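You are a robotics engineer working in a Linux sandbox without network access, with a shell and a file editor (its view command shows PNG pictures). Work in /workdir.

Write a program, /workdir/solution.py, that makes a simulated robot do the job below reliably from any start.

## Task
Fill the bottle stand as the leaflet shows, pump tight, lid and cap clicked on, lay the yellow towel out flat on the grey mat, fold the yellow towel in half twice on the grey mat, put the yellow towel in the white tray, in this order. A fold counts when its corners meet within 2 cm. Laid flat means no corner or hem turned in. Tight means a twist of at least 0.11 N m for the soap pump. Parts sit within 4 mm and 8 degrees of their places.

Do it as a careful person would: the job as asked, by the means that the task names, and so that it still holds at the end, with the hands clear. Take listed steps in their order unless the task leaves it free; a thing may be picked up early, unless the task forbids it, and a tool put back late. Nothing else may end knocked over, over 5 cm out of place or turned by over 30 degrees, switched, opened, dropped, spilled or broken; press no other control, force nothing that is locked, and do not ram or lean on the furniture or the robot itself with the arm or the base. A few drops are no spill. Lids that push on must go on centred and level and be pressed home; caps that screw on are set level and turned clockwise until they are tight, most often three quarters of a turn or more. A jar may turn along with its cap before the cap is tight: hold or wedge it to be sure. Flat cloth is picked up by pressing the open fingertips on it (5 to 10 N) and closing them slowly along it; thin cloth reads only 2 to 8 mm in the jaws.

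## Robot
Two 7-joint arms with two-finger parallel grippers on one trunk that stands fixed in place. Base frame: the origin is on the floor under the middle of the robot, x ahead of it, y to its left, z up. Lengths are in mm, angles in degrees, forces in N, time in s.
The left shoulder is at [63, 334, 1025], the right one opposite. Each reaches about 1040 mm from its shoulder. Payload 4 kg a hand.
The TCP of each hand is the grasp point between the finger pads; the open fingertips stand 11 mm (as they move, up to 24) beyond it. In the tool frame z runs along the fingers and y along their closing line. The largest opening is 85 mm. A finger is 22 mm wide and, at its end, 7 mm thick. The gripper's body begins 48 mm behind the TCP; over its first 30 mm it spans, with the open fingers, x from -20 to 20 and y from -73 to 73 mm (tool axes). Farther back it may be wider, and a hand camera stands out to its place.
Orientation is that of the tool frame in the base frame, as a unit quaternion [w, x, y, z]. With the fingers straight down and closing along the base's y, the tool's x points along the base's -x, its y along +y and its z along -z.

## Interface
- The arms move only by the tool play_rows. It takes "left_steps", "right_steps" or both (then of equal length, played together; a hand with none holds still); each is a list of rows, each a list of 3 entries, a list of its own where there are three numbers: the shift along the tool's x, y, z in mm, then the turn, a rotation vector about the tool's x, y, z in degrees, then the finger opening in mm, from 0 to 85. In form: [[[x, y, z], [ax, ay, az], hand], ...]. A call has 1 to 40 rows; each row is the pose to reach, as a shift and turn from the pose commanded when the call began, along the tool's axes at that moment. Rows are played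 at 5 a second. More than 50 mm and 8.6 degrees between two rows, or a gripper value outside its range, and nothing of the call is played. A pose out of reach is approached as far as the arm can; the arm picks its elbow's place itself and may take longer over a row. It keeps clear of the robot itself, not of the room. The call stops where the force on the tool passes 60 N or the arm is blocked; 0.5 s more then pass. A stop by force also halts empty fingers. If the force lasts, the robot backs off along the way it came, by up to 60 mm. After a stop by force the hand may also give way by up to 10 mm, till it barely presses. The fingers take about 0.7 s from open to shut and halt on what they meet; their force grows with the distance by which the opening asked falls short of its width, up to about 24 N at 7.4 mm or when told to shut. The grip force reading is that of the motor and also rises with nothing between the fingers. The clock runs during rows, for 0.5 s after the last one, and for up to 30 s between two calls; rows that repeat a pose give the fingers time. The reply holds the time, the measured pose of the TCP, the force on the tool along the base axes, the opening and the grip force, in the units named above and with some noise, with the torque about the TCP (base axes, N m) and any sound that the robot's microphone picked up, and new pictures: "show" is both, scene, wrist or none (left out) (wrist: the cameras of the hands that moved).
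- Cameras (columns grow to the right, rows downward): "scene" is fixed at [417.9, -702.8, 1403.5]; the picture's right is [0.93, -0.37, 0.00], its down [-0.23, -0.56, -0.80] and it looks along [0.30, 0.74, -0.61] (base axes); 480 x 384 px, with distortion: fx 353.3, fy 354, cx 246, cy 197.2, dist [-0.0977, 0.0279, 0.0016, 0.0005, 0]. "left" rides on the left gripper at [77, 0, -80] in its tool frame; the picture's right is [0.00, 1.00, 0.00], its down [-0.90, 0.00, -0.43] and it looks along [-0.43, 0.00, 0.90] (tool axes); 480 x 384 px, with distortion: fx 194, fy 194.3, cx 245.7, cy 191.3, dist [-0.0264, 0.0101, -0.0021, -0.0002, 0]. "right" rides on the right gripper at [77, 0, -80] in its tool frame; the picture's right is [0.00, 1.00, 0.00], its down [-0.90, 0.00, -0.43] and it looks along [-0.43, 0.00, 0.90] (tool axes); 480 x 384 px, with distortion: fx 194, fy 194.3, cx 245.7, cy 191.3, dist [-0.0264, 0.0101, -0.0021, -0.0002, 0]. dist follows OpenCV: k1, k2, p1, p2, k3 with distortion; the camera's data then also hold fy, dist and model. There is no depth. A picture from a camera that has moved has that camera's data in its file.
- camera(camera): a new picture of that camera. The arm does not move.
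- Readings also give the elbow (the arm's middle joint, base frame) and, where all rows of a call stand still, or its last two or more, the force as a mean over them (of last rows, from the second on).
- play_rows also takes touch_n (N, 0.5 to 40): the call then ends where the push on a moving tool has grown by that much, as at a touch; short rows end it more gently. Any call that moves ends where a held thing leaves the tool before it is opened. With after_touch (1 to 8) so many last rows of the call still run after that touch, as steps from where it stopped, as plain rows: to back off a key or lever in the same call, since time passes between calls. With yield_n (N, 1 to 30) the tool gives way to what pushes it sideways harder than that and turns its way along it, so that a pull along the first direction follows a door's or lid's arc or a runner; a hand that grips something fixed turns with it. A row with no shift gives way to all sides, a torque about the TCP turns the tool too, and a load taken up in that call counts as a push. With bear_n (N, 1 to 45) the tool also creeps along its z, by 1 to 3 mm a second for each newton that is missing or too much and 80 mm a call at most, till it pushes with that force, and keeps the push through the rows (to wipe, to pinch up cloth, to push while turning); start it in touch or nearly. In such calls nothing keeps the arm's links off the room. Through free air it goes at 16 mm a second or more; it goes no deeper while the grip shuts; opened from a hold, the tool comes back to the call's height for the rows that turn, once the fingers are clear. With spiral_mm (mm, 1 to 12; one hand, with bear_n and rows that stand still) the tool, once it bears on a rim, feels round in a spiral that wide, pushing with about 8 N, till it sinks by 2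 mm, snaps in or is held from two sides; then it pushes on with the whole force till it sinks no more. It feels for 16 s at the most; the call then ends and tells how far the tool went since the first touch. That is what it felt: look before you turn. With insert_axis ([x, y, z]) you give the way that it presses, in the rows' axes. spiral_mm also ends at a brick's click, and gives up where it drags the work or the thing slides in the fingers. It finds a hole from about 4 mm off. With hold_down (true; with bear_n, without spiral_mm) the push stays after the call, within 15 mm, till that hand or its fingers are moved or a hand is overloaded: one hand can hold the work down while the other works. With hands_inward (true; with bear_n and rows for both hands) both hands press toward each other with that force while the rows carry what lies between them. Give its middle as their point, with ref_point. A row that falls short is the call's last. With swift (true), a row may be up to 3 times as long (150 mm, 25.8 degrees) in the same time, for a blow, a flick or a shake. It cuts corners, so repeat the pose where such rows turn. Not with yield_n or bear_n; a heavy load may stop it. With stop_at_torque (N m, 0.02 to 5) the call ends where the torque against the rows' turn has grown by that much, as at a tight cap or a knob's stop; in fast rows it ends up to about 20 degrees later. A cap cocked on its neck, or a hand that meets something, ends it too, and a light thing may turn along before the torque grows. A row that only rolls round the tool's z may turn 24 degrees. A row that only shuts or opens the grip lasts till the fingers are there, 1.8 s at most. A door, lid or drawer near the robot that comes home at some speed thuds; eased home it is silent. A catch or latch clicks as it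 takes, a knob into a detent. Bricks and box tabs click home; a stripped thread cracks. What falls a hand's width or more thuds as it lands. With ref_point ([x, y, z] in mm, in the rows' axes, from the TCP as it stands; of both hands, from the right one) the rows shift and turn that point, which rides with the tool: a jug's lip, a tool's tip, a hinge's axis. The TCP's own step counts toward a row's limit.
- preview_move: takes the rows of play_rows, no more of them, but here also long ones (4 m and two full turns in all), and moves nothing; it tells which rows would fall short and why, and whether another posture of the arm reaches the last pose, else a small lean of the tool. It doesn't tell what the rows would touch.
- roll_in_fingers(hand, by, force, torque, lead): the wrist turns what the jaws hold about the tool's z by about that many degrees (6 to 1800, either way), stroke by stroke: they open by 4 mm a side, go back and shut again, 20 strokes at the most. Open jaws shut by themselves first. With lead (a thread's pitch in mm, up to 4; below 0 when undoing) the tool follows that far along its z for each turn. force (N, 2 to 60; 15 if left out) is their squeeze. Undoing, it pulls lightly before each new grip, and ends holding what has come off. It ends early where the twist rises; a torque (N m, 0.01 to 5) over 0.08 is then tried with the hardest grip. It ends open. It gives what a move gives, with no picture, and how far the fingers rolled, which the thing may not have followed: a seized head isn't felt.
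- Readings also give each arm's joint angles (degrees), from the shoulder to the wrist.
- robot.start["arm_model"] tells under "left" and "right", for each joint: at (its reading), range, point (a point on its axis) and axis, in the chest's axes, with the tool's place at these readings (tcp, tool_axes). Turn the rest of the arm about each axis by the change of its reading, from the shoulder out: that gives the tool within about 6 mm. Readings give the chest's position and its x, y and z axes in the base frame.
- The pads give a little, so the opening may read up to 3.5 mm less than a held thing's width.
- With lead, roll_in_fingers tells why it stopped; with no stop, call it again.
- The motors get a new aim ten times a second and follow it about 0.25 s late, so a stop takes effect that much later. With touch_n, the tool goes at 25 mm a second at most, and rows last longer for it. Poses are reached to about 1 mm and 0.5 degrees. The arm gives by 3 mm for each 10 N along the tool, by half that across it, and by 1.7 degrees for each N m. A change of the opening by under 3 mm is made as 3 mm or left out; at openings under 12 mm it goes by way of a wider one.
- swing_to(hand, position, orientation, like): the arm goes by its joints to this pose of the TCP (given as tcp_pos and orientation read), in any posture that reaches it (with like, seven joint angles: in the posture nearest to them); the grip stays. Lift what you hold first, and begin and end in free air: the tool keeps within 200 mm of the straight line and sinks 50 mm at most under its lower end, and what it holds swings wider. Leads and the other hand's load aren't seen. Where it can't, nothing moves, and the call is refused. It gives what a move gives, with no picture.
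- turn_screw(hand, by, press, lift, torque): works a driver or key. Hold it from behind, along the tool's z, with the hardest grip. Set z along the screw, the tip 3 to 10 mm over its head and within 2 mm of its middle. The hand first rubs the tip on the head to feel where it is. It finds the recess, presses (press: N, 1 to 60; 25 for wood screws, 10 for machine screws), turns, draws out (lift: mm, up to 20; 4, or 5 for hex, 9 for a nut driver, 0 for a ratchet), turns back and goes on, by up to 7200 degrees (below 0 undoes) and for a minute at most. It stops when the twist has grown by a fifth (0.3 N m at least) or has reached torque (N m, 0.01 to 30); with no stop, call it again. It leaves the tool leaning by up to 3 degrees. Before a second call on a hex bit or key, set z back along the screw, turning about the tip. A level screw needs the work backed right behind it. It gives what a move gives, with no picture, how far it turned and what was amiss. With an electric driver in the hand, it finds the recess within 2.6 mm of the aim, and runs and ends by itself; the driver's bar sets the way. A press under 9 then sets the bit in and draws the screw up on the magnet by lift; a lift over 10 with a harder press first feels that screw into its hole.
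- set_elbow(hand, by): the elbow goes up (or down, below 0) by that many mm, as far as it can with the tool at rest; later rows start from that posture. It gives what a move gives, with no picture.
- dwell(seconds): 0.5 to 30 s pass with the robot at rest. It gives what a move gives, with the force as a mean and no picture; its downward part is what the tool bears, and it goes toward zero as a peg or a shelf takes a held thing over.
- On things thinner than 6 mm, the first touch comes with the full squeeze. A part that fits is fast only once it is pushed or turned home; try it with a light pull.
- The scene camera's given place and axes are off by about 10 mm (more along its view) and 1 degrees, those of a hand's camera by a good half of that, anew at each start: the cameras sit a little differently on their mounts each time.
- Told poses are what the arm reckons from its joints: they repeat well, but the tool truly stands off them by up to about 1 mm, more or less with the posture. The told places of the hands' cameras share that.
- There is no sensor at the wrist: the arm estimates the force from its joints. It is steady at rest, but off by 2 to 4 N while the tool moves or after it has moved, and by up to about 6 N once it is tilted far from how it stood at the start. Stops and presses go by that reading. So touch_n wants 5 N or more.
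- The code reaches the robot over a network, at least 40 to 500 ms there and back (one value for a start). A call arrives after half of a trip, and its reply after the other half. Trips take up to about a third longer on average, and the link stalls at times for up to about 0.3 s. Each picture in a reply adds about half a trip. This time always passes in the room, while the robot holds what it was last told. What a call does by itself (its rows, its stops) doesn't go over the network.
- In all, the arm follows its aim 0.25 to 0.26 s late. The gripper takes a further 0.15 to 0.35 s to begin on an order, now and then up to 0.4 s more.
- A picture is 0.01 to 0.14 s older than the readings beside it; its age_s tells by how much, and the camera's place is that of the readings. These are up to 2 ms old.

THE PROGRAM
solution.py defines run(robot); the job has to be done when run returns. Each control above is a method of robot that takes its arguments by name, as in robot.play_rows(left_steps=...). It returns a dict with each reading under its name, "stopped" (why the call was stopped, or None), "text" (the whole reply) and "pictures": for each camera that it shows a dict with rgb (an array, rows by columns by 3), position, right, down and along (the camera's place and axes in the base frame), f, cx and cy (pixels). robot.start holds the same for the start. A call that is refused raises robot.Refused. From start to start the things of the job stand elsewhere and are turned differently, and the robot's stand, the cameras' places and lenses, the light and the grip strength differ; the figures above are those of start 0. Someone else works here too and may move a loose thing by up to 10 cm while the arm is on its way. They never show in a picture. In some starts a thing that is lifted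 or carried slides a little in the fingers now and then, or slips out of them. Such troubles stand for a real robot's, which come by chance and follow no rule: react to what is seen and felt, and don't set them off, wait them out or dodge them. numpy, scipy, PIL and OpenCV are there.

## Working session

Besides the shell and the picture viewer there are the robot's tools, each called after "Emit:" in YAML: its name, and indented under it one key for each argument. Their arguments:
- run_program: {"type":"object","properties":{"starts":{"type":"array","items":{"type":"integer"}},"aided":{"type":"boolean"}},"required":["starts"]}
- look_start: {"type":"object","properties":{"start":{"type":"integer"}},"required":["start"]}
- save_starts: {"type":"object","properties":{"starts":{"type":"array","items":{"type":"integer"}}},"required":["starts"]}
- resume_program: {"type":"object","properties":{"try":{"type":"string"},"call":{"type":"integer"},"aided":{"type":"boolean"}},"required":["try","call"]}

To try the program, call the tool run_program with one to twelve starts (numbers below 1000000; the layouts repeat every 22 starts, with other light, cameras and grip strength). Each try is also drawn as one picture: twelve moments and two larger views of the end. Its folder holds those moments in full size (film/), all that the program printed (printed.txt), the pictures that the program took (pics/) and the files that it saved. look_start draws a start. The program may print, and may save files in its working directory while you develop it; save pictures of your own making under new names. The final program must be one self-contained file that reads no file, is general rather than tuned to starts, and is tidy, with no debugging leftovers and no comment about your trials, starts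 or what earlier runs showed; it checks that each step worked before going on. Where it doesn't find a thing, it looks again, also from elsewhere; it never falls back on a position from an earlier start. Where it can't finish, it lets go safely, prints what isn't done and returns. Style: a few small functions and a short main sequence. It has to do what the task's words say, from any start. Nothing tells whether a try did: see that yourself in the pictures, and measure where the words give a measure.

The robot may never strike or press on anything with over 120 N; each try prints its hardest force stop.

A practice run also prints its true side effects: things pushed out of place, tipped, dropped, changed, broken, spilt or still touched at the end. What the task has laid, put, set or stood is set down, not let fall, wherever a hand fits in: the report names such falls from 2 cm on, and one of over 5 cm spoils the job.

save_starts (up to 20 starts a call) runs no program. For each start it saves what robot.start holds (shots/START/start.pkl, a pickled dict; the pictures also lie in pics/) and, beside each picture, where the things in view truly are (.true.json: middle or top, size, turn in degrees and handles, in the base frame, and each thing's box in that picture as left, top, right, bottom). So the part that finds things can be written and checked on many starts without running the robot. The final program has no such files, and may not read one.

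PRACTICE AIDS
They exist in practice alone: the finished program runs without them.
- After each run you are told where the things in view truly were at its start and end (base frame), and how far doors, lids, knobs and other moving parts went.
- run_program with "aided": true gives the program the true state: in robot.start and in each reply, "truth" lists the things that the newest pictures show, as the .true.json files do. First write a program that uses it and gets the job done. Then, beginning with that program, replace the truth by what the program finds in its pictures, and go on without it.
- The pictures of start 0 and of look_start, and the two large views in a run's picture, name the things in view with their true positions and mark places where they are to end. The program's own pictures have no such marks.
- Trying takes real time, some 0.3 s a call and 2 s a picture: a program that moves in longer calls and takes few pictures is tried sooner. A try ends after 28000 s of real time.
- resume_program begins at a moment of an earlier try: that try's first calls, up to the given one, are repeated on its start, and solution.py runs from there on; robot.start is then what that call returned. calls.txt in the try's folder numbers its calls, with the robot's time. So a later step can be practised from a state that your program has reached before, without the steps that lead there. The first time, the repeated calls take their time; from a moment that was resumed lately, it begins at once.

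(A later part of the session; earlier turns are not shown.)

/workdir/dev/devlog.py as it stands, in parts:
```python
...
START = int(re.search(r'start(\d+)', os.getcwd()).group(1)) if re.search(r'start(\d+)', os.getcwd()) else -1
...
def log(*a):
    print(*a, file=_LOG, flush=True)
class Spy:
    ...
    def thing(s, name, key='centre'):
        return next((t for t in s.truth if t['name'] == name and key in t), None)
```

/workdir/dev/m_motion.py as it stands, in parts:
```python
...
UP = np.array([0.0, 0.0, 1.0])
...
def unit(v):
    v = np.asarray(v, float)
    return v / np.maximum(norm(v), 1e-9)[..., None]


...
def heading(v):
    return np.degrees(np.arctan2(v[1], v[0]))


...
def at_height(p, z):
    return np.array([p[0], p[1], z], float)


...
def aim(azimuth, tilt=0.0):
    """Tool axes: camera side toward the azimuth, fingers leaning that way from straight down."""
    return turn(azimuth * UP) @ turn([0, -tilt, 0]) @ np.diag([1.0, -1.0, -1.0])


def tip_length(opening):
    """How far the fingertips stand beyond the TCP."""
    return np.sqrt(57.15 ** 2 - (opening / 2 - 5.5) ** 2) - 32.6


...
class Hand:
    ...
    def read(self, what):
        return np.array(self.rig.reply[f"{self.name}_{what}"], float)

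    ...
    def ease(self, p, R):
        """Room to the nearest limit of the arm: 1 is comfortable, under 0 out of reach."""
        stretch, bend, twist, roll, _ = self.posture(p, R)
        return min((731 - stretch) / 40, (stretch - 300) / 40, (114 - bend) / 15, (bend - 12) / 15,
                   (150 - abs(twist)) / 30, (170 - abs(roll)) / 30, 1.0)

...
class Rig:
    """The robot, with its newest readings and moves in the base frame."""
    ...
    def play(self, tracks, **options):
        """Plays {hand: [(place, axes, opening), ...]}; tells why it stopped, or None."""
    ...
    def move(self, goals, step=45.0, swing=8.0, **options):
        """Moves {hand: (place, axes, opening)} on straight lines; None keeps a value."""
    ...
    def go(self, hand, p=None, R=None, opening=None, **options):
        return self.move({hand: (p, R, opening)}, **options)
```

Emit:
run_program:
  starts: [1,3,7,9,13,19]
  aided: true

```text
start 1: the program ran to its end; ended at 31 s after 16 calls; force stops 0; side effects: hand towel is still touched; picture: runs/007_start1/film.png
truly, at the start (base frame, mm): soap bottle middle [636.0, 553.0, 791.0], turned 134.0 degrees; freshener jar middle [530.0, 497.0, 767.0], turned -52.0 degrees; gargle bottle middle [659.0, 327.0, 784.0], turned 175.0 degrees; soap pump middle [553.0, 405.0, 752.0], turned -159.0 degrees; vented lid middle [537.0, 605.0, 749.0], turned 24.0 degrees; dosing cap middle [596.0, 326.0, 752.0], turned 9.0 degrees; yellow towel middle [925.0, -183.0, 759.0], its own corners [[901.0, -207.0, 743.0], [941.0, -290.0, 744.0], [1000.0, -63.0, 743.0], [777.0, -116.0, 744.0]], 36% lying open; grey mat top [715.0, 90.0, 744.0], turned -90.0 degrees; white tray top [626.0, -247.0, 744.0], turned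 -90.0 degrees; pump holder middle [655.0, 410.0, 791.0], turned -90.0 degrees; white tray middle [626.0, -247.0, 752.0], turned -90.0 degrees; bottle stand middle [760.0, 413.0, 753.0], turned -90.0 degrees
truly, at the end (base frame, mm): soap bottle middle [636.0, 553.0, 791.0], turned 134.0 degrees; freshener jar middle [530.0, 497.0, 767.0], turned -52.0 degrees; soap pump middle [553.0, 405.0, 752.0], turned -159.0 degrees; vented lid middle [537.0, 605.0, 749.0], turned 24.0 degrees; dosing cap middle [596.0, 326.0, 752.0], turned 9.0 degrees; yellow towel middle [630.0, -73.0, 900.0], its own corners [[633.0, -89.0, 827.0], [624.0, -128.0, 743.0], [648.0, -10.0, 858.0], [629.0, -45.0, 1109.0]], 13% lying open; grey mat top [715.0, 90.0, 744.0], turned -90.0 degrees; white tray top [626.0, -247.0, 744.0], turned -90.0 degrees; pump holder middle [655.0, 410.0, 791.0], turned -90.0 degrees; bottle stand middle [760.0, 413.0, 753.0], turned -90.0 degrees; white tray middle [626.0, -247.0, 752.0], turned -90.0 degrees; leaflet middle [1040.0, 326.0, 873.0], turned -92.0 degrees

start 3: the program ran to its end; ended at 29 s after 16 calls; force stops 0; side effects: none; picture: runs/007_start3/film.png
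truly, at the start (base frame, mm): soap bottle middle [681.0, 643.0, 791.0], turned 97.0 degrees; freshener jar middle [547.0, 464.0, 767.0], turned 97.0 degrees; gargle bottle middle [639.0, 309.0, 784.0], turned -121.0 degrees; soap pump middle [632.0, 415.0, 752.0], turned -64.0 degrees; vented lid middle [557.0, 321.0, 749.0], turned -113.0 degrees; dosing cap middle [671.0, 530.0, 752.0], turned 136.0 degrees; yellow towel middle [937.0, -196.0, 757.0], its own corners [[906.0, -217.0, 743.0], [943.0, -298.0, 744.0], [1008.0, -88.0, 743.0], [791.0, -118.0, 744.0]], 40% lying open; grey mat top [715.0, 90.0, 744.0], turned -90.0 degrees; white tray top [637.0, -268.0, 744.0], turned -94.0 degrees; pump holder middle [658.0, 411.0, 791.0], turned -93.0 degrees; white tray middle [637.0, -268.0, 752.0], turned -94.0 degrees; bottle stand middle [760.0, 413.0, 753.0], turned -90.0 degrees
truly, at the end (base frame, mm): soap bottle middle [681.0, 643.0, 791.0], turned 97.0 degrees; freshener jar middle [547.0, 464.0, 767.0], turned 97.0 degrees; gargle bottle middle [639.0, 309.0, 784.0], turned -121.0 degrees; soap pump middle [632.0, 415.0, 752.0], turned -64.0 degrees; vented lid middle [557.0, 321.0, 749.0], turned -113.0 degrees; dosing cap middle [671.0, 530.0, 752.0], turned 136.0 degrees; yellow towel middle [936.0, -195.0, 757.0], its own corners [[906.0, -217.0, 743.0], [943.0, -298.0, 744.0], [1008.0, -88.0, 743.0], [789.0, -112.0, 746.0]], 41% lying open; grey mat top [715.0, 90.0, 744.0], turned -90.0 degrees; white tray top [637.0, -268.0, 744.0], turned -94.0 degrees; pump holder middle [658.0, 411.0, 791.0], turned -93.0 degrees; bottle stand middle [760.0, 413.0, 753.0], turned -90.0 degrees; white tray middle [637.0, -268.0, 752.0], turned -94.0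 degrees

start 7: the program ran to its end; ended at 42 s after 16 calls; force stops 0; side effects: hand towel is still touched; picture: runs/007_start7/film.png
truly, at the start (base frame, mm): soap bottle middle [535.0, 387.0, 791.0], turned -85.0 degrees; freshener jar middle [692.0, 607.0, 767.0], turned -52.0 degrees; gargle bottle middle [667.0, 321.0, 784.0], turned -94.0 degrees; soap pump middle [665.0, 468.0, 752.0], turned 41.0 degrees; vented lid middle [586.0, 583.0, 749.0], turned 122.0 degrees; dosing cap middle [549.0, 454.0, 752.0], turned 0.0 degrees; yellow towel middle [940.0, -180.0, 759.0], its own corners [[910.0, -195.0, 743.0], [945.0, -278.0, 743.0], [1005.0, -63.0, 744.0], [793.0, -103.0, 746.0]], 36% lying open; grey mat top [715.0, 90.0, 744.0], turned -90.0 degrees; white tray top [640.0, -284.0, 744.0], turned -88.0 degrees; white tray middle [640.0, -284.0, 752.0], turned -88.0 degrees
truly, at the end (base frame, mm): soap bottle middle [535.0, 387.0, 791.0], turned -85.0 degrees; freshener jar middle [692.0, 607.0, 767.0], turned -52.0 degrees; gargle bottle middle [667.0, 321.0, 784.0], turned -94.0 degrees; soap pump middle [665.0, 468.0, 752.0], turned 41.0 degrees; vented lid middle [586.0, 583.0, 749.0], turned 122.0 degrees; dosing cap middle [549.0, 454.0, 752.0], turned 0.0 degrees; yellow towel middle [627.0, -73.0, 907.0], its own corners [[639.0, -78.0, 839.0], [588.0, -126.0, 743.0], [671.0, -12.0, 866.0], [629.0, -45.0, 1110.0]], 15% lying open; grey mat top [715.0, 90.0, 744.0], turned -90.0 degrees; white tray top [640.0, -284.0, 744.0], turned -88.0 degrees; pump holder middle [649.0, 399.0, 791.0], turned -100.0 degrees; bottle stand middle [760.0, 413.0, 753.0], turned -90.0 degrees; white tray middle [640.0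, -284.0, 752.0], turned -88.0 degrees; leaflet middle [1034.0, 318.0, 873.0], turned -89.0 degrees

start 9: the program ran to its end; ended at 35 s after 16 calls; force stops 0; side effects: hand towel is still touched; picture: runs/007_start9/film.png
truly, at the start (base frame, mm): soap bottle middle [655.0, 498.0, 791.0], turned -90.0 degrees; freshener jar middle [554.0, 430.0, 767.0], turned -86.0 degrees; gargle bottle middle [674.0, 326.0, 784.0], turned -90.0 degrees; soap pump middle [702.0, 574.0, 752.0], turned 179.0 degrees; vented lid middle [553.0, 353.0, 749.0], turned 106.0 degrees; dosing cap middle [592.0, 547.0, 752.0], turned -88.0 degrees; yellow towel middle [931.0, -183.0, 759.0], its own corners [[890.0, -199.0, 743.0], [958.0, -278.0, 743.0], [970.0, -43.0, 744.0], [800.0, -101.0, 747.0]], 37% lying open; grey mat top [715.0, 90.0, 744.0], turned -90.0 degrees; white tray top [641.0, -293.0, 744.0], turned -92.0 degrees; pump holder middle [655.0, 410.0, 791.0], turned -90.0 degrees; white tray middle [641.0, -293.0, 752.0], turned -92.0 degrees; bottle stand middle [760.0, 413.0, 753.0], turned -90.0 degrees
truly, at the end (base frame, mm): soap bottle middle [655.0, 498.0, 791.0], turned -90.0 degrees; gargle bottle middle [674.0, 326.0, 784.0], turned -90.0 degrees; soap pump middle [702.0, 574.0, 752.0], turned 179.0 degrees; vented lid middle [553.0, 353.0, 749.0], turned 106.0 degrees; dosing cap middle [592.0, 547.0, 752.0], turned -88.0 degrees; yellow towel middle [641.0, -49.0, 879.0], its own corners [[626.0, 2.0, 799.0], [764.0, -66.0, 747.0], [569.0, -82.0, 841.0], [626.0, -54.0, 1111.0]], 20% lying open; grey mat top [715.0, 90.0, 744.0], turned -90.0 degrees; white tray top [641.0, -293.0, 744.0], turned -92.0 degrees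; pump holder middle [655.0, 410.0, 791.0], turned -90.0 degrees; bottle stand middle [760.0, 413.0, 753.0], turned -90.0 degrees; leaflet middle [1022.0, 252.0, 873.0], turned -84.0 degrees

start 13: the program ran to its end; ended at 32 s after 16 calls; force stops 0; side effects: hand towel is still touched; picture: runs/007_start13/film.png
truly, at the start (base frame, mm): soap bottle middle [733.0, 566.0, 791.0], turned 163.0 degrees; freshener jar middle [637.0, 527.0, 767.0], turned -73.0 degrees; gargle bottle middle [529.0, 321.0, 784.0], turned -83.0 degrees; soap pump middle [633.0, 380.0, 752.0], turned 160.0 degrees; vented lid middle [535.0, 403.0, 749.0], turned -63.0 degrees; dosing cap middle [544.0, 491.0, 752.0], turned -68.0 degrees; yellow towel middle [917.0, -174.0, 758.0], its own corners [[895.0, -190.0, 743.0], [928.0, -275.0, 745.0], [980.0, -52.0, 745.0], [783.0, -84.0, 747.0]], 37% lying open; grey mat top [715.0, 90.0, 744.0], turned -90.0 degrees; white tray top [634.0, -249.0, 744.0], turned -87.0 degrees; white tray middle [634.0, -249.0, 752.0], turned -87.0 degrees; pump holder middle [672.0, 355.0, 791.0], turned -96.0 degrees
truly, at the end (base frame, mm): soap bottle middle [733.0, 566.0, 791.0], turned 163.0 degrees; freshener jar middle [637.0, 527.0, 767.0], turned -73.0 degrees; gargle bottle middle [529.0, 321.0, 784.0], turned -83.0 degrees; soap pump middle [633.0, 380.0, 752.0], turned 160.0 degrees; vented lid middle [535.0, 403.0, 749.0], turned -63.0 degrees; dosing cap middle [544.0, 491.0, 752.0], turned -68.0 degrees; yellow towel middle [624.0, -35.0, 903.0], its own corners [[639.0, -6.0, 851.0], [654.0, -73.0, 747.0], [584.0, -72.0, 827.0], [642.0, -48.0, 1096.0]], 14% lying open; grey mat top [715.0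, 90.0, 744.0], turned -90.0 degrees; white tray top [634.0, -249.0, 744.0], turned -87.0 degrees; pump holder middle [672.0, 355.0, 791.0], turned -96.0 degrees; bottle stand middle [760.0, 413.0, 753.0], turned -90.0 degrees; white tray middle [634.0, -249.0, 752.0], turned -87.0 degrees

start 19: the program ran to its end; ended at 34 s after 16 calls; force stops 0; side effects: none; picture: runs/007_start19/film.png
truly, at the start (base frame, mm): soap bottle middle [667.0, 559.0, 791.0], turned -116.0 degrees; freshener jar middle [540.0, 500.0, 767.0], turned -96.0 degrees; gargle bottle middle [671.0, 331.0, 784.0], turned -96.0 degrees; soap pump middle [605.0, 427.0, 752.0], turned -4.0 degrees; vented lid middle [525.0, 411.0, 749.0], turned 173.0 degrees; dosing cap middle [553.0, 327.0, 752.0], turned -105.0 degrees; yellow towel middle [943.0, -173.0, 757.0], its own corners [[919.0, -194.0, 743.0], [947.0, -278.0, 744.0], [1008.0, -65.0, 743.0], [793.0, -105.0, 745.0]], 40% lying open; grey mat top [715.0, 90.0, 744.0], turned -90.0 degrees; white tray top [626.0, -238.0, 744.0], turned -87.0 degrees; white tray middle [626.0, -238.0, 752.0], turned -87.0 degrees; pump holder middle [655.0, 410.0, 791.0], turned -90.0 degrees
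truly, at the end (base frame, mm): soap bottle middle [667.0, 559.0, 791.0], turned -116.0 degrees; freshener jar middle [540.0, 500.0, 767.0], turned -96.0 degrees; gargle bottle middle [671.0, 331.0, 784.0], turned -96.0 degrees; soap pump middle [605.0, 427.0, 752.0], turned -4.0 degrees; vented lid middle [525.0, 411.0, 749.0], turned 173.0 degrees; dosing cap middle [553.0, 327.0, 752.0], turned -105.0 degrees; yellow towel middle [683.0, -65.0, 764.0], its own corners [[651.0, -48.0, 747.0], [823.0, -108.0, 751.0], [648.0, -93.0, 750.0], [567.0, -58.0, 775.0]], 29% lying open; grey mat top [715.0, 90.0, 744.0], turned -90.0 degrees; white tray top [626.0, -238.0, 744.0], turned -87.0 degrees; pump holder middle [655.0, 410.0, 791.0], turned -90.0 degrees; bottle stand middle [760.0, 413.0, 753.0], turned -90.0 degrees; white tray middle [626.0, -238.0, 752.0], turned -87.0 degrees
```

```bash
cd /workdir; cat > tools/vm.py <<'E'
import sys,cv2,numpy as np,pickle,glob
# usage: vm.py out cols scale files(.pkl)...
out,cols,sc=sys.argv[1],int(sys.argv[2]),float(sys.argv[3]); ims=[]
for f in sys.argv[4:]:
    if f.endswith('.pkl'): im=np.ascontiguousarray(pickle.load(open(f,'rb'))['pic']['rgb'][...,::-1])
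    else: im=cv2.imread(f)
    im=cv2.resize(im,None,fx=sc,fy=sc,interpolation=cv2.INTER_CUBIC if sc>1 else cv2.INTER_AREA)
    p=f.split('/'); cv2.putText(im,(p[1].split('start')[-1]+':' if p[0]=='runs' else '')+p[-1][:-4],(3,12),0,0.45,(0,255,255),1)
    ims.append(im)
H=max(i.shape[0] for i in ims); W=max(i.shape[1] for i in ims)
ims=[cv2.copyMakeBorder(i,0,H-i.shape[0],0,W-i.shape[1],0) for i in ims]
while len(ims)%cols: ims.append(np.zeros_like(ims[0]))
cv2.imwrite(out,np.vstack([np.hstack(ims[r:r+cols]) for r in range(0,len(ims),cols)]))
E
tail -n +2 runs/007_start1/log.txt | cut -c1-260; for s in 3 7 9 13 19; do grep -E "^#(6|7|8) " runs/007_start$s/log.txt | grep -oE "^#[0-9]+ t=[0-9.]+|\| r .* Tz" | tr '\n' ' '; echo; done; python3 tools/vm.py viz/a.png 4 1 $(ls runs/007_start1/v/*.pkl | head -16)
```

```text
#1 t=3.0 rt=5 play_rows {'swift': True, 'show': 'wrist'} | l n=11 p=[500.4, 300.0, 1000.1] w=85.2 gf=0.1 F=[-0.1, -1.5, 1.0] Tz=0.01 q=[-51, 14, -46, 113, -19, 38, 60] | r n=11 p=[801.1, -170.6, 900.5] w=85.2 gf=0.1 F=[-1.6, -3.5, -2.1] Tz=0.4 q=[26, 51, 28, 6
#2 t=4.4 rt=8 play_rows {'show': 'wrist'} | r n=3 p=[760.4, -120.3, 830.6] w=85.2 gf=0.1 F=[0.8, -1.8, -0.6] Tz=0.24 q=[32, 53, 27, 77, -36, 27, 18] 
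#3 t=6.1 rt=11 play_rows {'show': 'wrist'} | r n=2 p=[792.1, -128.2, 790.0] w=39.6 gf=0.0 F=[-0.3, -0.1, 0.6] Tz=0.11 q=[26, 64, 27, 55, -32, 47, 18] 
#4 t=8.4 rt=16 play_rows {'touch_n': 6} | r n=7 p=[793.0, -128.3, 767.9] w=39.6 gf=0.2 F=[-1.7, -0.4, 1.0] Tz=0.13 q=[25, 65, 26, 56, -33, 45, 18] STOP stopped in row 7 (right hand): the force on the tool changed by as much as was asked; the commanded pose now
#5 t=9.7 rt=21 play_rows {'bear_n': 7} | r n=3 p=[793.7, -127.9, 767.2] w=40.0 gf=0.7 F=[-3.0, -1.7, 4.5] Tz=0.16 q=[25, 65, 26, 55, -33, 45, 18] 
#6 t=14.4 rt=38 play_rows {'bear_n': 7, 'show': 'wrist'} | r n=12 p=[796.6, -128.5, 768.6] w=3.6 gf=42.2 F=[0.4, -1.3, 7.0] Tz=0.08 q=[25, 66, 26, 55, -32, 45, 17] 
#7 t=15.6 rt=44 play_rows {'show': 'both'} | r n=2 p=[794.6, -128.8, 810.3] w=3.6 gf=42.8 F=[-0.6, 0.3, -3.0] Tz=0.04 q=[25, 62, 27, 53, -31, 50, 16] 
lift50 ([[901.0, -207.0, 743.0], [941.0, -290.0, 744.0], [1000.0, -63.0, 743.0], [784.0, -131.0, 785.0]], 0.34, 797.0)
#8 t=18.8 rt=61 play_rows {'show': 'both'} | l n=12 p=[639.5, 200.0, 999.8] w=85.2 gf=0.1 F=[0.3, -1.1, -1.2] Tz=0.1 q=[-46, 65, -63, 81, -20, 53, 100] | r n=12 p=[679.3, -60.8, 1130.5] w=3.6 gf=43.3 F=[-0.3, -1.4, -2.6] Tz=0.2 q=[47, 22, 33, 82, -21, 34, 12] 
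up ([[704.0, -60.0, 839.0], [767.0, -93.0, 747.0], [646.0, -50.0, 885.0], [680.0, -60.0, 1103.0]], 0.17, 1126.0)
#9 t=20.9 rt=70 dwell {'seconds': 1} 
#10 t=None rt=71 camera {'camera': 'left'} 
up2 ([[729.0, -44.0, 839.0], [780.0, -90.0, 747.0], [649.0, -58.0, 887.0], [680.0, -60.0, 1102.0]], 0.16, 1126.0)
#11 t=24.0 rt=84 play_rows {} | r n=10 p=[624.4, -61.8, 1129.7] w=3.6 gf=42.3 F=[0.2, -0.3, -0.3] Tz=-0.02 q=[27, 52, 20, 9, -18, 116, 52]  right hand out of reach, approached as far as the arm can: row 10 (row 10: joint 6 at its end (1 is at the shoulder); sh
#12 t=None rt=86 camera {'camera': 'left'} 
t80 ([[624.0, -37.0, 827.0], [724.0, 10.0, 747.0], [613.0, -112.0, 860.0], [620.0, -80.0, 1109.0]], 0.2, 1119.0)
#13 t=27.6 rt=102 play_rows {} | r n=12 p=[623.6, -61.3, 1128.8] w=3.6 gf=43.2 F=[-0.3, 0.3, -1.3] Tz=0.15 q=[27, 52, 22, 8, -20, 117, -37] 
#14 t=None rt=104 camera {'camera': 'left'} 
t-10 ([[641.0, -48.0, 823.0], [724.0, -78.0, 747.0], [569.0, -68.0, 861.0], [607.0, -56.0, 1108.0]], 0.18, 1119.0)
#15 t=30.9 rt=120 play_rows {} | r n=12 p=[623.8, -61.3, 1129.9] w=3.6 gf=43.3 F=[-0.6, -0.5, -1.4] Tz=0.14 q=[27, 52, 24, 7, -23, 118, -127] 
#16 t=None rt=122 camera {'camera': 'left'} 
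t-100 ([[630.0, -86.0, 828.0], [624.0, -128.0, 743.0], [650.0, -7.0, 859.0], [630.0, -44.0, 1110.0]], 0.13, 1120.0)
#6 t=13.4 | r n=12 p=[803.1, -128.9, 769.3] w=0.0 gf=33.4 F=[-0.3, -0.8, 7.6] Tz #7 t=14.6 | r n=2 p=[801.7, -127.5, 813.1] w=0.0 gf=34.0 F=[-1.7, -0.3, -0.7] Tz #8 t=17.6 | r n=12 p=[681.4, -59.6, 1124.9] w=0.0 gf=33.6 F=[0.4, -0.6, -1.7] Tz 
#6 t=21.7 | r n=12 p=[816.3, -118.8, 768.8] w=6.4 gf=5.4 F=[-0.7, 0.9, 8.1] Tz #7 t=23.3 | r n=2 p=[815.2, -119.4, 811.9] w=6.4 gf=5.2 F=[1.0, -0.4, 0.6] Tz #8 t=27.1 | r n=12 p=[680.5, -60.1, 1124.5] w=6.4 gf=4.3 F=[1.0, 1.5, -0.9] Tz 
#6 t=18.9 | r n=12 p=[806.3, -107.1, 769.5] w=4.1 gf=6.4 F=[-0.3, 2.8, 7.5] Tz #7 t=20.0 | r n=2 p=[804.8, -108.2, 812.2] w=3.3 gf=3.8 F=[1.7, 0.2, -2.3] Tz #8 t=23.2 | r n=12 p=[680.1, -59.4, 1121.4] w=3.3 gf=3.5 F=[1.2, -1.1, -0.4] Tz 
#6 t=13.8 | r n=12 p=[805.3, -100.1, 772.4] w=4.3 gf=14.6 F=[2.0, 1.5, 11.4] Tz #7 t=15.5 | r n=2 p=[804.0, -102.3, 812.3] w=3.2 gf=21.9 F=[2.9, 1.8, 0.0] Tz #8 t=19.0 | r n=12 p=[679.1, -60.5, 1128.8] w=3.2 gf=21.8 F=[2.0, 1.0, -0.5] Tz 
#6 t=18.9 | r n=12 p=[805.0, -112.1, 767.2] w=1.8 gf=26.6 F=[0.0, 0.3, 7.9] Tz #7 t=20.4 | r n=2 p=[803.2, -112.6, 808.6] w=1.8 gf=25.6 F=[1.4, 1.8, -1.2] Tz #8 t=23.9 | r n=12 p=[679.5, -61.3, 1129.7] w=1.8 gf=26.3 F=[2.7, 1.9, -1.1] Tz 
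```

View /workdir/viz/a.png

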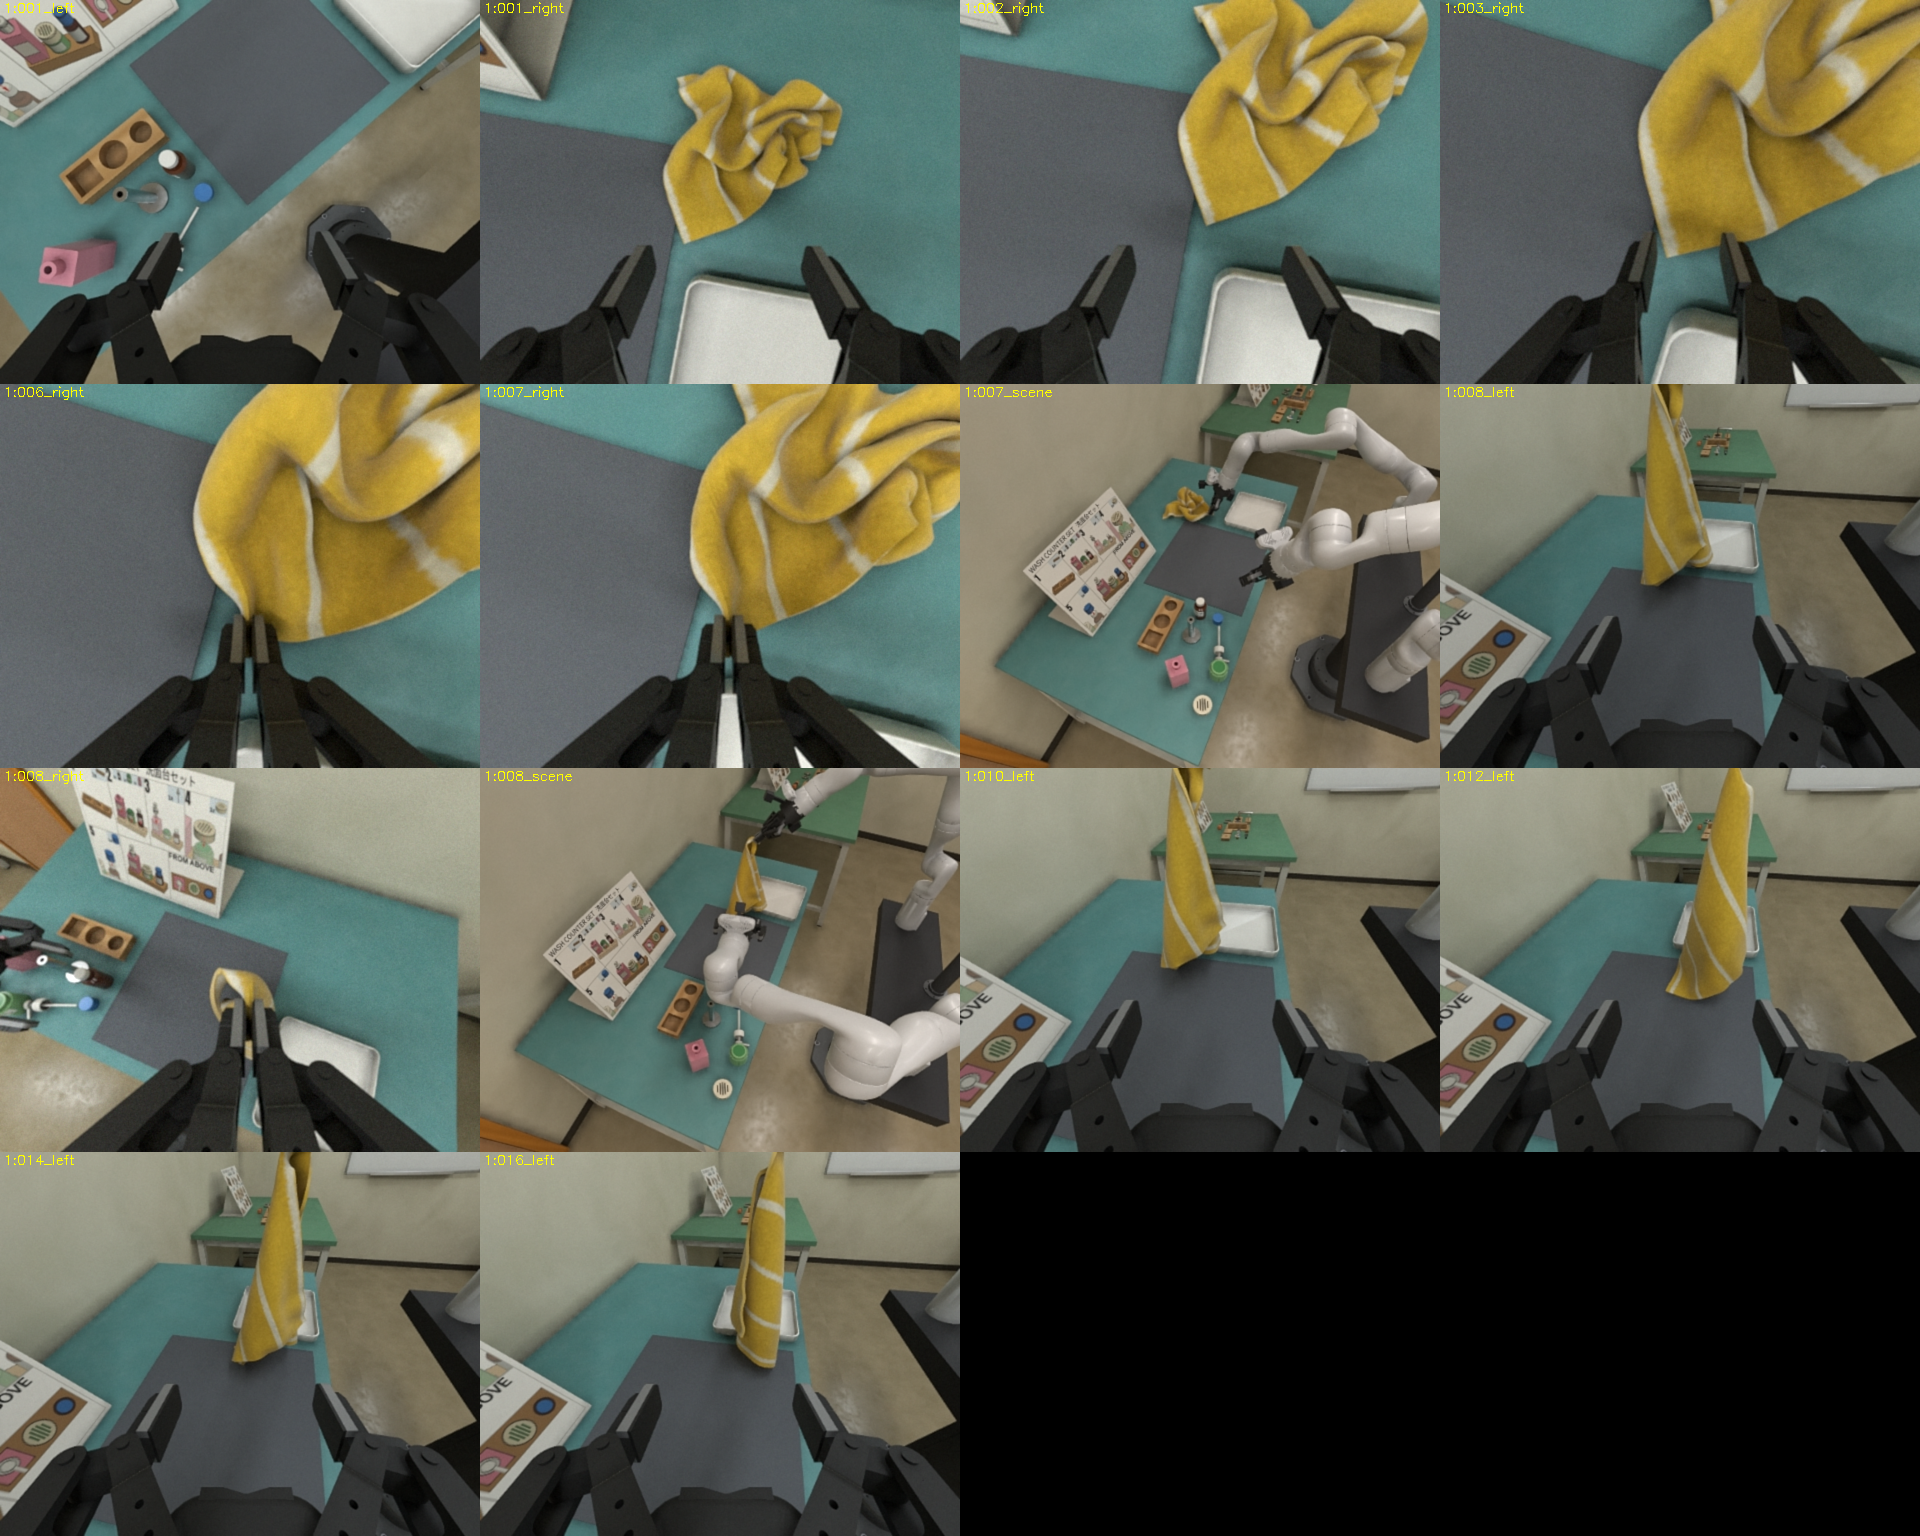

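```bash
cd /workdir; grep -E "^#4 " runs/007_start1/log.txt | cut -c200-; grep -E "^#11 " runs/007_start1/log.txt | cut -c170-
cat > dev/xc.py <<'E'

def pinch_pose(point, A, opening):
    """TCP for which the lowest line of the fingertips lies on the point."""
    return point - A[:, 2] * tip_length(opening) + A[:, 0] * 9 * np.clip(A[2, 0] * 8, -1, 1)

def lean_for(hand, point, az, least=0, want=0.35):
    best = None
    for tilt in range(least, 61, 5):
        A = aim(az, tilt); e = min(hand.ease(pinch_pose(point + h * UP, A, 30), A) for h in (0, 40))
        if e >= want: return A
        if best is None or e > best[0]: best = e, A
    log('no ease', hand.name, point, az, best[0])
    return best[1]

def pinch(rig, goals, opening=40, force=8, steps=4, show=None, lift=30):
    """goals: hand -> (point, A)"""
    rig.move({h: (pinch_pose(p + 25 * UP, A, opening), A, opening) for h, (p, A) in goals.items()}, step=70, swing=14, swift=True)
    rig.move({h: (pinch_pose(p + 5 * UP, A, opening), A, opening) for h, (p, A) in goals.items()}, step=15)
    ws = [opening] * 4 + list(np.linspace(opening, 0, steps + 1)[1:])
    rig.play({h: [(h.p, h.R, w) for w in ws] for h in goals}, bear_n=force, **({'show': show} if show else {}))
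    rig.move({h: (h.p + lift * UP, None, None) for h in goals}, step=15)
    return {h.name: (float(h.read('width')), float(h.read('grip_force'))) for h in goals}

def truth(robot, tag, cam='right'):
    robot.camera(camera=cam)
    t = robot.thing('yellow towel'); log('TRUTH', tag, t and (t['own_corners'], t['lies_open'], t['top_z']))
    return np.array(t['own_corners']) if t else None

FAST = dict(step=80, swing=15, swift=True)
E
cat > dev/x2.py <<'E'

def run(robot):
    robot = Spy(robot); rig = Rig(robot); L, R = rig.hands
    tw = robot.thing('yellow towel'); c = np.array(tw['own_corners']); cen = np.array(tw['centre'])
    rig.move({R: ([800, -170, 900], aim(10, 30), 85), L: ([520, 300, 1000], aim(-40, 30), 85)}, **FAST)
    d = unit(at_height(cen - c[3], 0)); P = at_height(c[3] + d * 30, 742)
    log(pinch(rig, {R: (P, lean_for(R, P, heading(P - R.shoulder)))}))
    goal = {1: [560, 60], 3: [560, 140], 7: [560, -20], 9: [600, 200], 13: [560, 60], 19: [650, 200]}[START]
    A = lean_for(R, at_height(goal, 760), 10)
    rig.go(R, pinch_pose(at_height(goal, 775), A, 0), A, step=30)
    rig.go(R, R.p - 22 * UP); rig.go(R, opening=45); rig.go(R, R.p + 40 * UP)
    rig.go(R, [700, 40, 980], aim(20, 25), 85, **FAST)
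    c = truth(robot, 'dragged'); cen = np.array(robot.thing('yellow towel')['centre'])
    a, b = c[3], c[2]
    inward = np.cross(UP, unit(at_height(b - a, 0))); inward *= np.sign(inward @ (cen - a))
    Pa = at_height(a + 30 * unit(at_height(cen - a, 0)), 746); Pb = at_height(b + 22 * inward + 22 * unit(at_height(a - b, 0)), 746)
    rig.go(R, [750, -120, 900], aim(10, 30), 85, **FAST)
    log(pinch(rig, {L: (Pa, lean_for(L, Pa, -35, 20)), R: (Pb, lean_for(R, Pb, heading(Pb - R.shoulder), 20))}, show='wrist'))
    W = 255
    def hold(x, z, tilt):
        return {h: (pinch_pose(np.array([x, 90 + s * W / 2, z]), aim(-s * 20, tilt), 0), aim(-s * 20, tilt), None) for h, s in ((L, 1), (R, -1))}
    rig.move({h: (h.p + 120 * UP, aim(heading(h.R[:, 0]), 40), None) for h in (L, R)})
    rig.move(hold(760, 1090, 55), step=35)
    rig.move(hold(900, 1060, 55), step=35)
    truth(robot, 'hang', 'scene')
    tr = {L: [], R: []}
    for x, z, t in [(900, 1040, 55), (890, 1025, 55), (865, 1010, 55)] + [(865 - k * 28, 1010 - k * 25.5, 55 - k * 1.5) for k in range(1, 11)]:
        for h, (p, A, _) in hold(x, z, t).items(): tr[h].append((p, A, 0))
    rig.play(tr)
    truth(robot, 'laid', 'scene')
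    rig.move({h: (None, None, 40) for h in (L, R)})
    rig.move({h: (h.p - 50 * h.R[:, 2], None, 40) for h in (L, R)})
    rig.move({R: ([660, 60, 1000], aim(20, 25), 85), L: ([500, 400, 1000], aim(-20, 25), 85)}, **FAST)
    truth(robot, 'flat')
E
cat dev/m_motion.py dev/devlog.py dev/xc.py dev/x2.py > solution.py
```

```text
 tool changed by as much as was asked; the commanded pose now lies on the row's line, as far along as the tool got stopped in row 7 (right hand): the force on the tool changed by as much as was asked; the commanded pose now lies on the row's line, as far along as the tool got
oached as far as the arm can: row 10 (row 10: joint 6 at its end (1 is at the shoulder); short by 4.0 mm and 5.0 degrees)
```

Emit:
run_program:
  starts: [1,3,7,9,13,19]
  aided: true

```text
start 1: the program crashed; ended at 45 s after 21 calls; force stops 0; side effects: hand towel is still touched; picture: runs/008_start1/film.png
truly, at the start (base frame, mm): soap bottle middle [636.0, 553.0, 791.0], turned 134.0 degrees; freshener jar middle [530.0, 497.0, 767.0], turned -52.0 degrees; gargle bottle middle [659.0, 327.0, 784.0], turned 175.0 degrees; soap pump middle [553.0, 405.0, 752.0], turned -159.0 degrees; vented lid middle [537.0, 605.0, 749.0], turned 24.0 degrees; dosing cap middle [596.0, 326.0, 752.0], turned 9.0 degrees; yellow towel middle [925.0, -183.0, 759.0], its own corners [[901.0, -207.0, 743.0], [941.0, -290.0, 744.0], [1000.0, -63.0, 743.0], [777.0, -116.0, 744.0]], 36% lying open; grey mat top [715.0, 90.0, 744.0], turned -90.0 degrees; white tray top [626.0, -247.0, 744.0], turned -90.0 degrees; pump holder middle [655.0, 410.0, 791.0], turned -90.0 degrees; white tray middle [626.0, -247.0, 752.0], turned -90.0 degrees; bottle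 stand middle [760.0, 413.0, 753.0], turned -90.0 degrees
truly, at the end (base frame, mm): soap bottle middle [636.0, 553.0, 791.0], turned 134.0 degrees; freshener jar middle [530.0, 497.0, 767.0], turned -52.0 degrees; gargle bottle middle [659.0, 327.0, 784.0], turned 175.0 degrees; soap pump middle [553.0, 405.0, 752.0], turned -159.0 degrees; vented lid middle [537.0, 605.0, 749.0], turned 24.0 degrees; dosing cap middle [596.0, 326.0, 752.0], turned 9.0 degrees; yellow towel middle [846.0, -58.0, 872.0], its own corners [[842.0, -143.0, 744.0], [907.0, -93.0, 804.0], [854.0, -45.0, 1082.0], [826.0, 2.0, 820.0]], 12% lying open; grey mat top [715.0, 90.0, 744.0], turned -90.0 degrees; white tray top [626.0, -247.0, 744.0], turned -90.0 degrees; leaflet middle [1040.0, 326.0, 873.0], turned -92.0 degrees; bottle stand middle [760.0, 413.0, 753.0], turned -90.0 degrees; pump holder middle [655.0, 410.0, 791.0], turned -90.0 degrees; white tray middle [626.0, -247.0, 752.0], turned -90.0 degrees
Traceback (most recent call last):
  File "solution.py", line 251, in run
    rig.play(tr)
    ~~~~~~~~^^^^
  File "solution.py", line 136, in play
    self.reply = self.robot.play_rows(**rows, **options)
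                 ~~~~~~~~~~~~~~~~~~~~^^^^^^^^^^^^^^^^^^^
  File "solution.py", line 172, in call
    r = getattr(s._r, name)(**kw)
Refused: row 1 steps farther than a row can; nothing moved

start 3: the program ran to its end; ended at 55 s after 26 calls; force stops 0; side effects: none; picture: runs/008_start3/film.png
truly, at the start (base frame, mm): soap bottle middle [681.0, 643.0, 791.0], turned 97.0 degrees; freshener jar middle [547.0, 464.0, 767.0], turned 97.0 degrees; gargle bottle middle [639.0, 309.0, 784.0], turned -121.0 degrees; soap pump middle [632.0, 415.0, 752.0], turned -64.0 degrees; vented lid middle [557.0, 321.0, 749.0], turned -113.0 degrees; dosing cap middle [671.0, 530.0, 752.0], turned 136.0 degrees; yellow towel middle [937.0, -196.0, 757.0], its own corners [[906.0, -217.0, 743.0], [943.0, -298.0, 744.0], [1008.0, -88.0, 743.0], [791.0, -118.0, 744.0]], 40% lying open; grey mat top [715.0, 90.0, 744.0], turned -90.0 degrees; white tray top [637.0, -268.0, 744.0], turned -94.0 degrees; pump holder middle [658.0, 411.0, 791.0], turned -93.0 degrees; white tray middle [637.0, -268.0, 752.0], turned -94.0 degrees; bottle stand middle [760.0, 413.0, 753.0], turned -90.0 degrees
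truly, at the end (base frame, mm): soap bottle middle [681.0, 643.0, 791.0], turned 97.0 degrees; freshener jar middle [547.0, 464.0, 767.0], turned 97.0 degrees; gargle bottle middle [639.0, 309.0, 784.0], turned -121.0 degrees; soap pump middle [632.0, 415.0, 752.0], turned -64.0 degrees; vented lid middle [557.0, 321.0, 749.0], turned -113.0 degrees; dosing cap middle [671.0, 530.0, 752.0], turned 136.0 degrees; yellow towel middle [690.0, 78.0, 747.0], its own corners [[845.0, 226.0, 749.0], [843.0, -72.0, 747.0], [529.0, -62.0, 748.0], [534.0, 226.0, 751.0]], 99% lying open; grey mat top [715.0, 90.0, 744.0], turned -90.0 degrees; white tray top [637.0, -268.0, 744.0], turned -94.0 degrees; pump holder middle [658.0, 411.0, 791.0], turned -93.0 degrees; bottle stand middle [760.0, 413.0, 753.0], turned -90.0 degrees; white tray middle [637.0, -268.0, 752.0], turned -94.0 degrees

start 7: the program ran to its end; ended at 71 s after 26 calls; force stops 0; side effects: none; picture: runs/008_start7/film.png
truly, at the start (base frame, mm): soap bottle middle [535.0, 387.0, 791.0], turned -85.0 degrees; freshener jar middle [692.0, 607.0, 767.0], turned -52.0 degrees; gargle bottle middle [667.0, 321.0, 784.0], turned -94.0 degrees; soap pump middle [665.0, 468.0, 752.0], turned 41.0 degrees; vented lid middle [586.0, 583.0, 749.0], turned 122.0 degrees; dosing cap middle [549.0, 454.0, 752.0], turned 0.0 degrees; yellow towel middle [940.0, -180.0, 759.0], its own corners [[910.0, -195.0, 743.0], [945.0, -278.0, 743.0], [1005.0, -63.0, 744.0], [793.0, -103.0, 746.0]], 36% lying open; grey mat top [715.0, 90.0, 744.0], turned -90.0 degrees; white tray top [640.0, -284.0, 744.0], turned -88.0 degrees; white tray middle [640.0, -284.0, 752.0], turned -88.0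 degrees
truly, at the end (base frame, mm): soap bottle middle [535.0, 387.0, 791.0], turned -85.0 degrees; freshener jar middle [692.0, 607.0, 767.0], turned -52.0 degrees; gargle bottle middle [667.0, 321.0, 784.0], turned -94.0 degrees; soap pump middle [665.0, 468.0, 752.0], turned 41.0 degrees; vented lid middle [586.0, 583.0, 749.0], turned 122.0 degrees; dosing cap middle [549.0, 454.0, 752.0], turned 0.0 degrees; yellow towel middle [750.0, -33.0, 758.0], its own corners [[806.0, -121.0, 743.0], [875.0, 3.0, 786.0], [592.0, -113.0, 745.0], [748.0, -8.0, 767.0]], 38% lying open; grey mat top [715.0, 90.0, 744.0], turned -90.0 degrees; white tray top [640.0, -284.0, 744.0], turned -88.0 degrees; pump holder middle [649.0, 399.0, 791.0], turned -100.0 degrees; bottle stand middle [760.0, 413.0, 753.0], turned -90.0 degrees; white tray middle [640.0, -284.0, 752.0], turned -88.0 degrees

start 9: the program ran to its end; ended at 50 s after 26 calls; force stops 0; side effects: none; picture: runs/008_start9/film.png
truly, at the start (base frame, mm): soap bottle middle [655.0, 498.0, 791.0], turned -90.0 degrees; freshener jar middle [554.0, 430.0, 767.0], turned -86.0 degrees; gargle bottle middle [674.0, 326.0, 784.0], turned -90.0 degrees; soap pump middle [702.0, 574.0, 752.0], turned 179.0 degrees; vented lid middle [553.0, 353.0, 749.0], turned 106.0 degrees; dosing cap middle [592.0, 547.0, 752.0], turned -88.0 degrees; yellow towel middle [931.0, -183.0, 759.0], its own corners [[890.0, -199.0, 743.0], [958.0, -278.0, 743.0], [970.0, -43.0, 744.0], [800.0, -101.0, 747.0]], 37% lying open; grey mat top [715.0, 90.0, 744.0], turned -90.0 degrees; white tray top [641.0, -293.0, 744.0], turned -92.0 degrees; pump holder middle [655.0, 410.0, 791.0], turned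 -90.0 degrees; white tray middle [641.0, -293.0, 752.0], turned -92.0 degrees; bottle stand middle [760.0, 413.0, 753.0], turned -90.0 degrees
truly, at the end (base frame, mm): soap bottle middle [655.0, 498.0, 791.0], turned -90.0 degrees; freshener jar middle [554.0, 430.0, 767.0], turned -86.0 degrees; gargle bottle middle [674.0, 326.0, 784.0], turned -90.0 degrees; soap pump middle [702.0, 574.0, 752.0], turned 179.0 degrees; vented lid middle [553.0, 353.0, 749.0], turned 106.0 degrees; dosing cap middle [592.0, 547.0, 752.0], turned -88.0 degrees; yellow towel middle [634.0, 42.0, 754.0], its own corners [[790.0, 85.0, 750.0], [720.0, -42.0, 776.0], [709.0, -3.0, 759.0], [563.0, 237.0, 765.0]], 51% lying open; grey mat top [715.0, 90.0, 744.0], turned -90.0 degrees; white tray top [641.0, -293.0, 744.0], turned -92.0 degrees; pump holder middle [655.0, 410.0, 791.0], turned -90.0 degrees; bottle stand middle [760.0, 413.0, 753.0], turned -90.0 degrees; white tray middle [641.0, -293.0, 752.0], turned -92.0 degrees; leaflet middle [1022.0, 252.0, 873.0], turned -84.0 degrees

start 13: the program ran to its end; ended at 55 s after 26 calls; force stops 0; side effects: none; picture: runs/008_start13/film.png
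truly, at the start (base frame, mm): soap bottle middle [733.0, 566.0, 791.0], turned 163.0 degrees; freshener jar middle [637.0, 527.0, 767.0], turned -73.0 degrees; gargle bottle middle [529.0, 321.0, 784.0], turned -83.0 degrees; soap pump middle [633.0, 380.0, 752.0], turned 160.0 degrees; vented lid middle [535.0, 403.0, 749.0], turned -63.0 degrees; dosing cap middle [544.0, 491.0, 752.0], turned -68.0 degrees; yellow towel middle [917.0, -174.0, 758.0], its own corners [[895.0, -190.0, 743.0], [928.0, -275.0, 745.0], [980.0, -52.0, 745.0], [783.0, -84.0, 747.0]], 37% lying open; grey mat top [715.0, 90.0, 744.0], turned -90.0 degrees; white tray top [634.0, -249.0, 744.0], turned -87.0 degrees; white tray middle [634.0, -249.0, 752.0], turned -87.0 degrees; pump holder middle [672.0, 355.0, 791.0], turned -96.0 degrees
truly, at the end (base frame, mm): soap bottle middle [733.0, 566.0, 791.0], turned 163.0 degrees; freshener jar middle [637.0, 527.0, 767.0], turned -73.0 degrees; gargle bottle middle [529.0, 321.0, 784.0], turned -83.0 degrees; soap pump middle [633.0, 380.0, 752.0], turned 160.0 degrees; vented lid middle [535.0, 403.0, 749.0], turned -63.0 degrees; dosing cap middle [544.0, 491.0, 752.0], turned -68.0 degrees; yellow towel middle [687.0, 81.0, 747.0], its own corners [[838.0, 234.0, 747.0], [845.0, -65.0, 747.0], [530.0, -60.0, 747.0], [528.0, 224.0, 750.0]], 98% lying open; grey mat top [715.0, 90.0, 744.0], turned -90.0 degrees; white tray top [634.0, -249.0, 744.0], turned -87.0 degrees; pump holder middle [672.0, 355.0, 791.0], turned -96.0 degrees; bottle stand middle [760.0, 413.0, 753.0], turned -90.0 degrees; white tray middle [634.0, -249.0, 752.0], turned -87.0 degrees

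start 19: the program ran to its end; ended at 51 s after 26 calls; force stops 0; side effects: none; picture: runs/008_start19/film.png
truly, at the start (base frame, mm): soap bottle middle [667.0, 559.0, 791.0], turned -116.0 degrees; freshener jar middle [540.0, 500.0, 767.0], turned -96.0 degrees; gargle bottle middle [671.0, 331.0, 784.0], turned -96.0 degrees; soap pump middle [605.0, 427.0, 752.0], turned -4.0 degrees; vented lid middle [525.0, 411.0, 749.0], turned 173.0 degrees; dosing cap middle [553.0, 327.0, 752.0], turned -105.0 degrees; yellow towel middle [943.0, -173.0, 757.0], its own corners [[919.0, -194.0, 743.0], [947.0, -278.0, 744.0], [1008.0, -65.0, 743.0], [793.0, -105.0, 745.0]], 40% lying open; grey mat top [715.0, 90.0, 744.0], turned -90.0 degrees; white tray top [626.0, -238.0, 744.0], turned -87.0 degrees; white tray middle [626.0, -238.0, 752.0], turned -87.0 degrees; pump holder middle [655.0, 410.0, 791.0], turned -90.0 degrees
truly, at the end (base frame, mm): soap bottle middle [667.0, 559.0, 791.0], turned -116.0 degrees; freshener jar middle [540.0, 500.0, 767.0], turned -96.0 degrees; gargle bottle middle [671.0, 331.0, 784.0], turned -96.0 degrees; soap pump middle [605.0, 427.0, 752.0], turned -4.0 degrees; vented lid middle [525.0, 411.0, 749.0], turned 173.0 degrees; dosing cap middle [553.0, 327.0, 752.0], turned -105.0 degrees; yellow towel middle [943.0, -173.0, 757.0], its own corners [[918.0, -195.0, 743.0], [947.0, -278.0, 744.0], [1008.0, -65.0, 743.0], [792.0, -107.0, 746.0]], 40% lying open; grey mat top [715.0, 90.0, 744.0], turned -90.0 degrees; white tray top [626.0, -238.0, 744.0], turned -87.0 degrees; pump holder middle [655.0, 410.0, 791.0], turned -90.0 degrees; bottle stand middle [760.0, 413.0, 753.0], turned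 -90.0 degrees; white tray middle [626.0, -238.0, 752.0], turned -87.0 degrees
```

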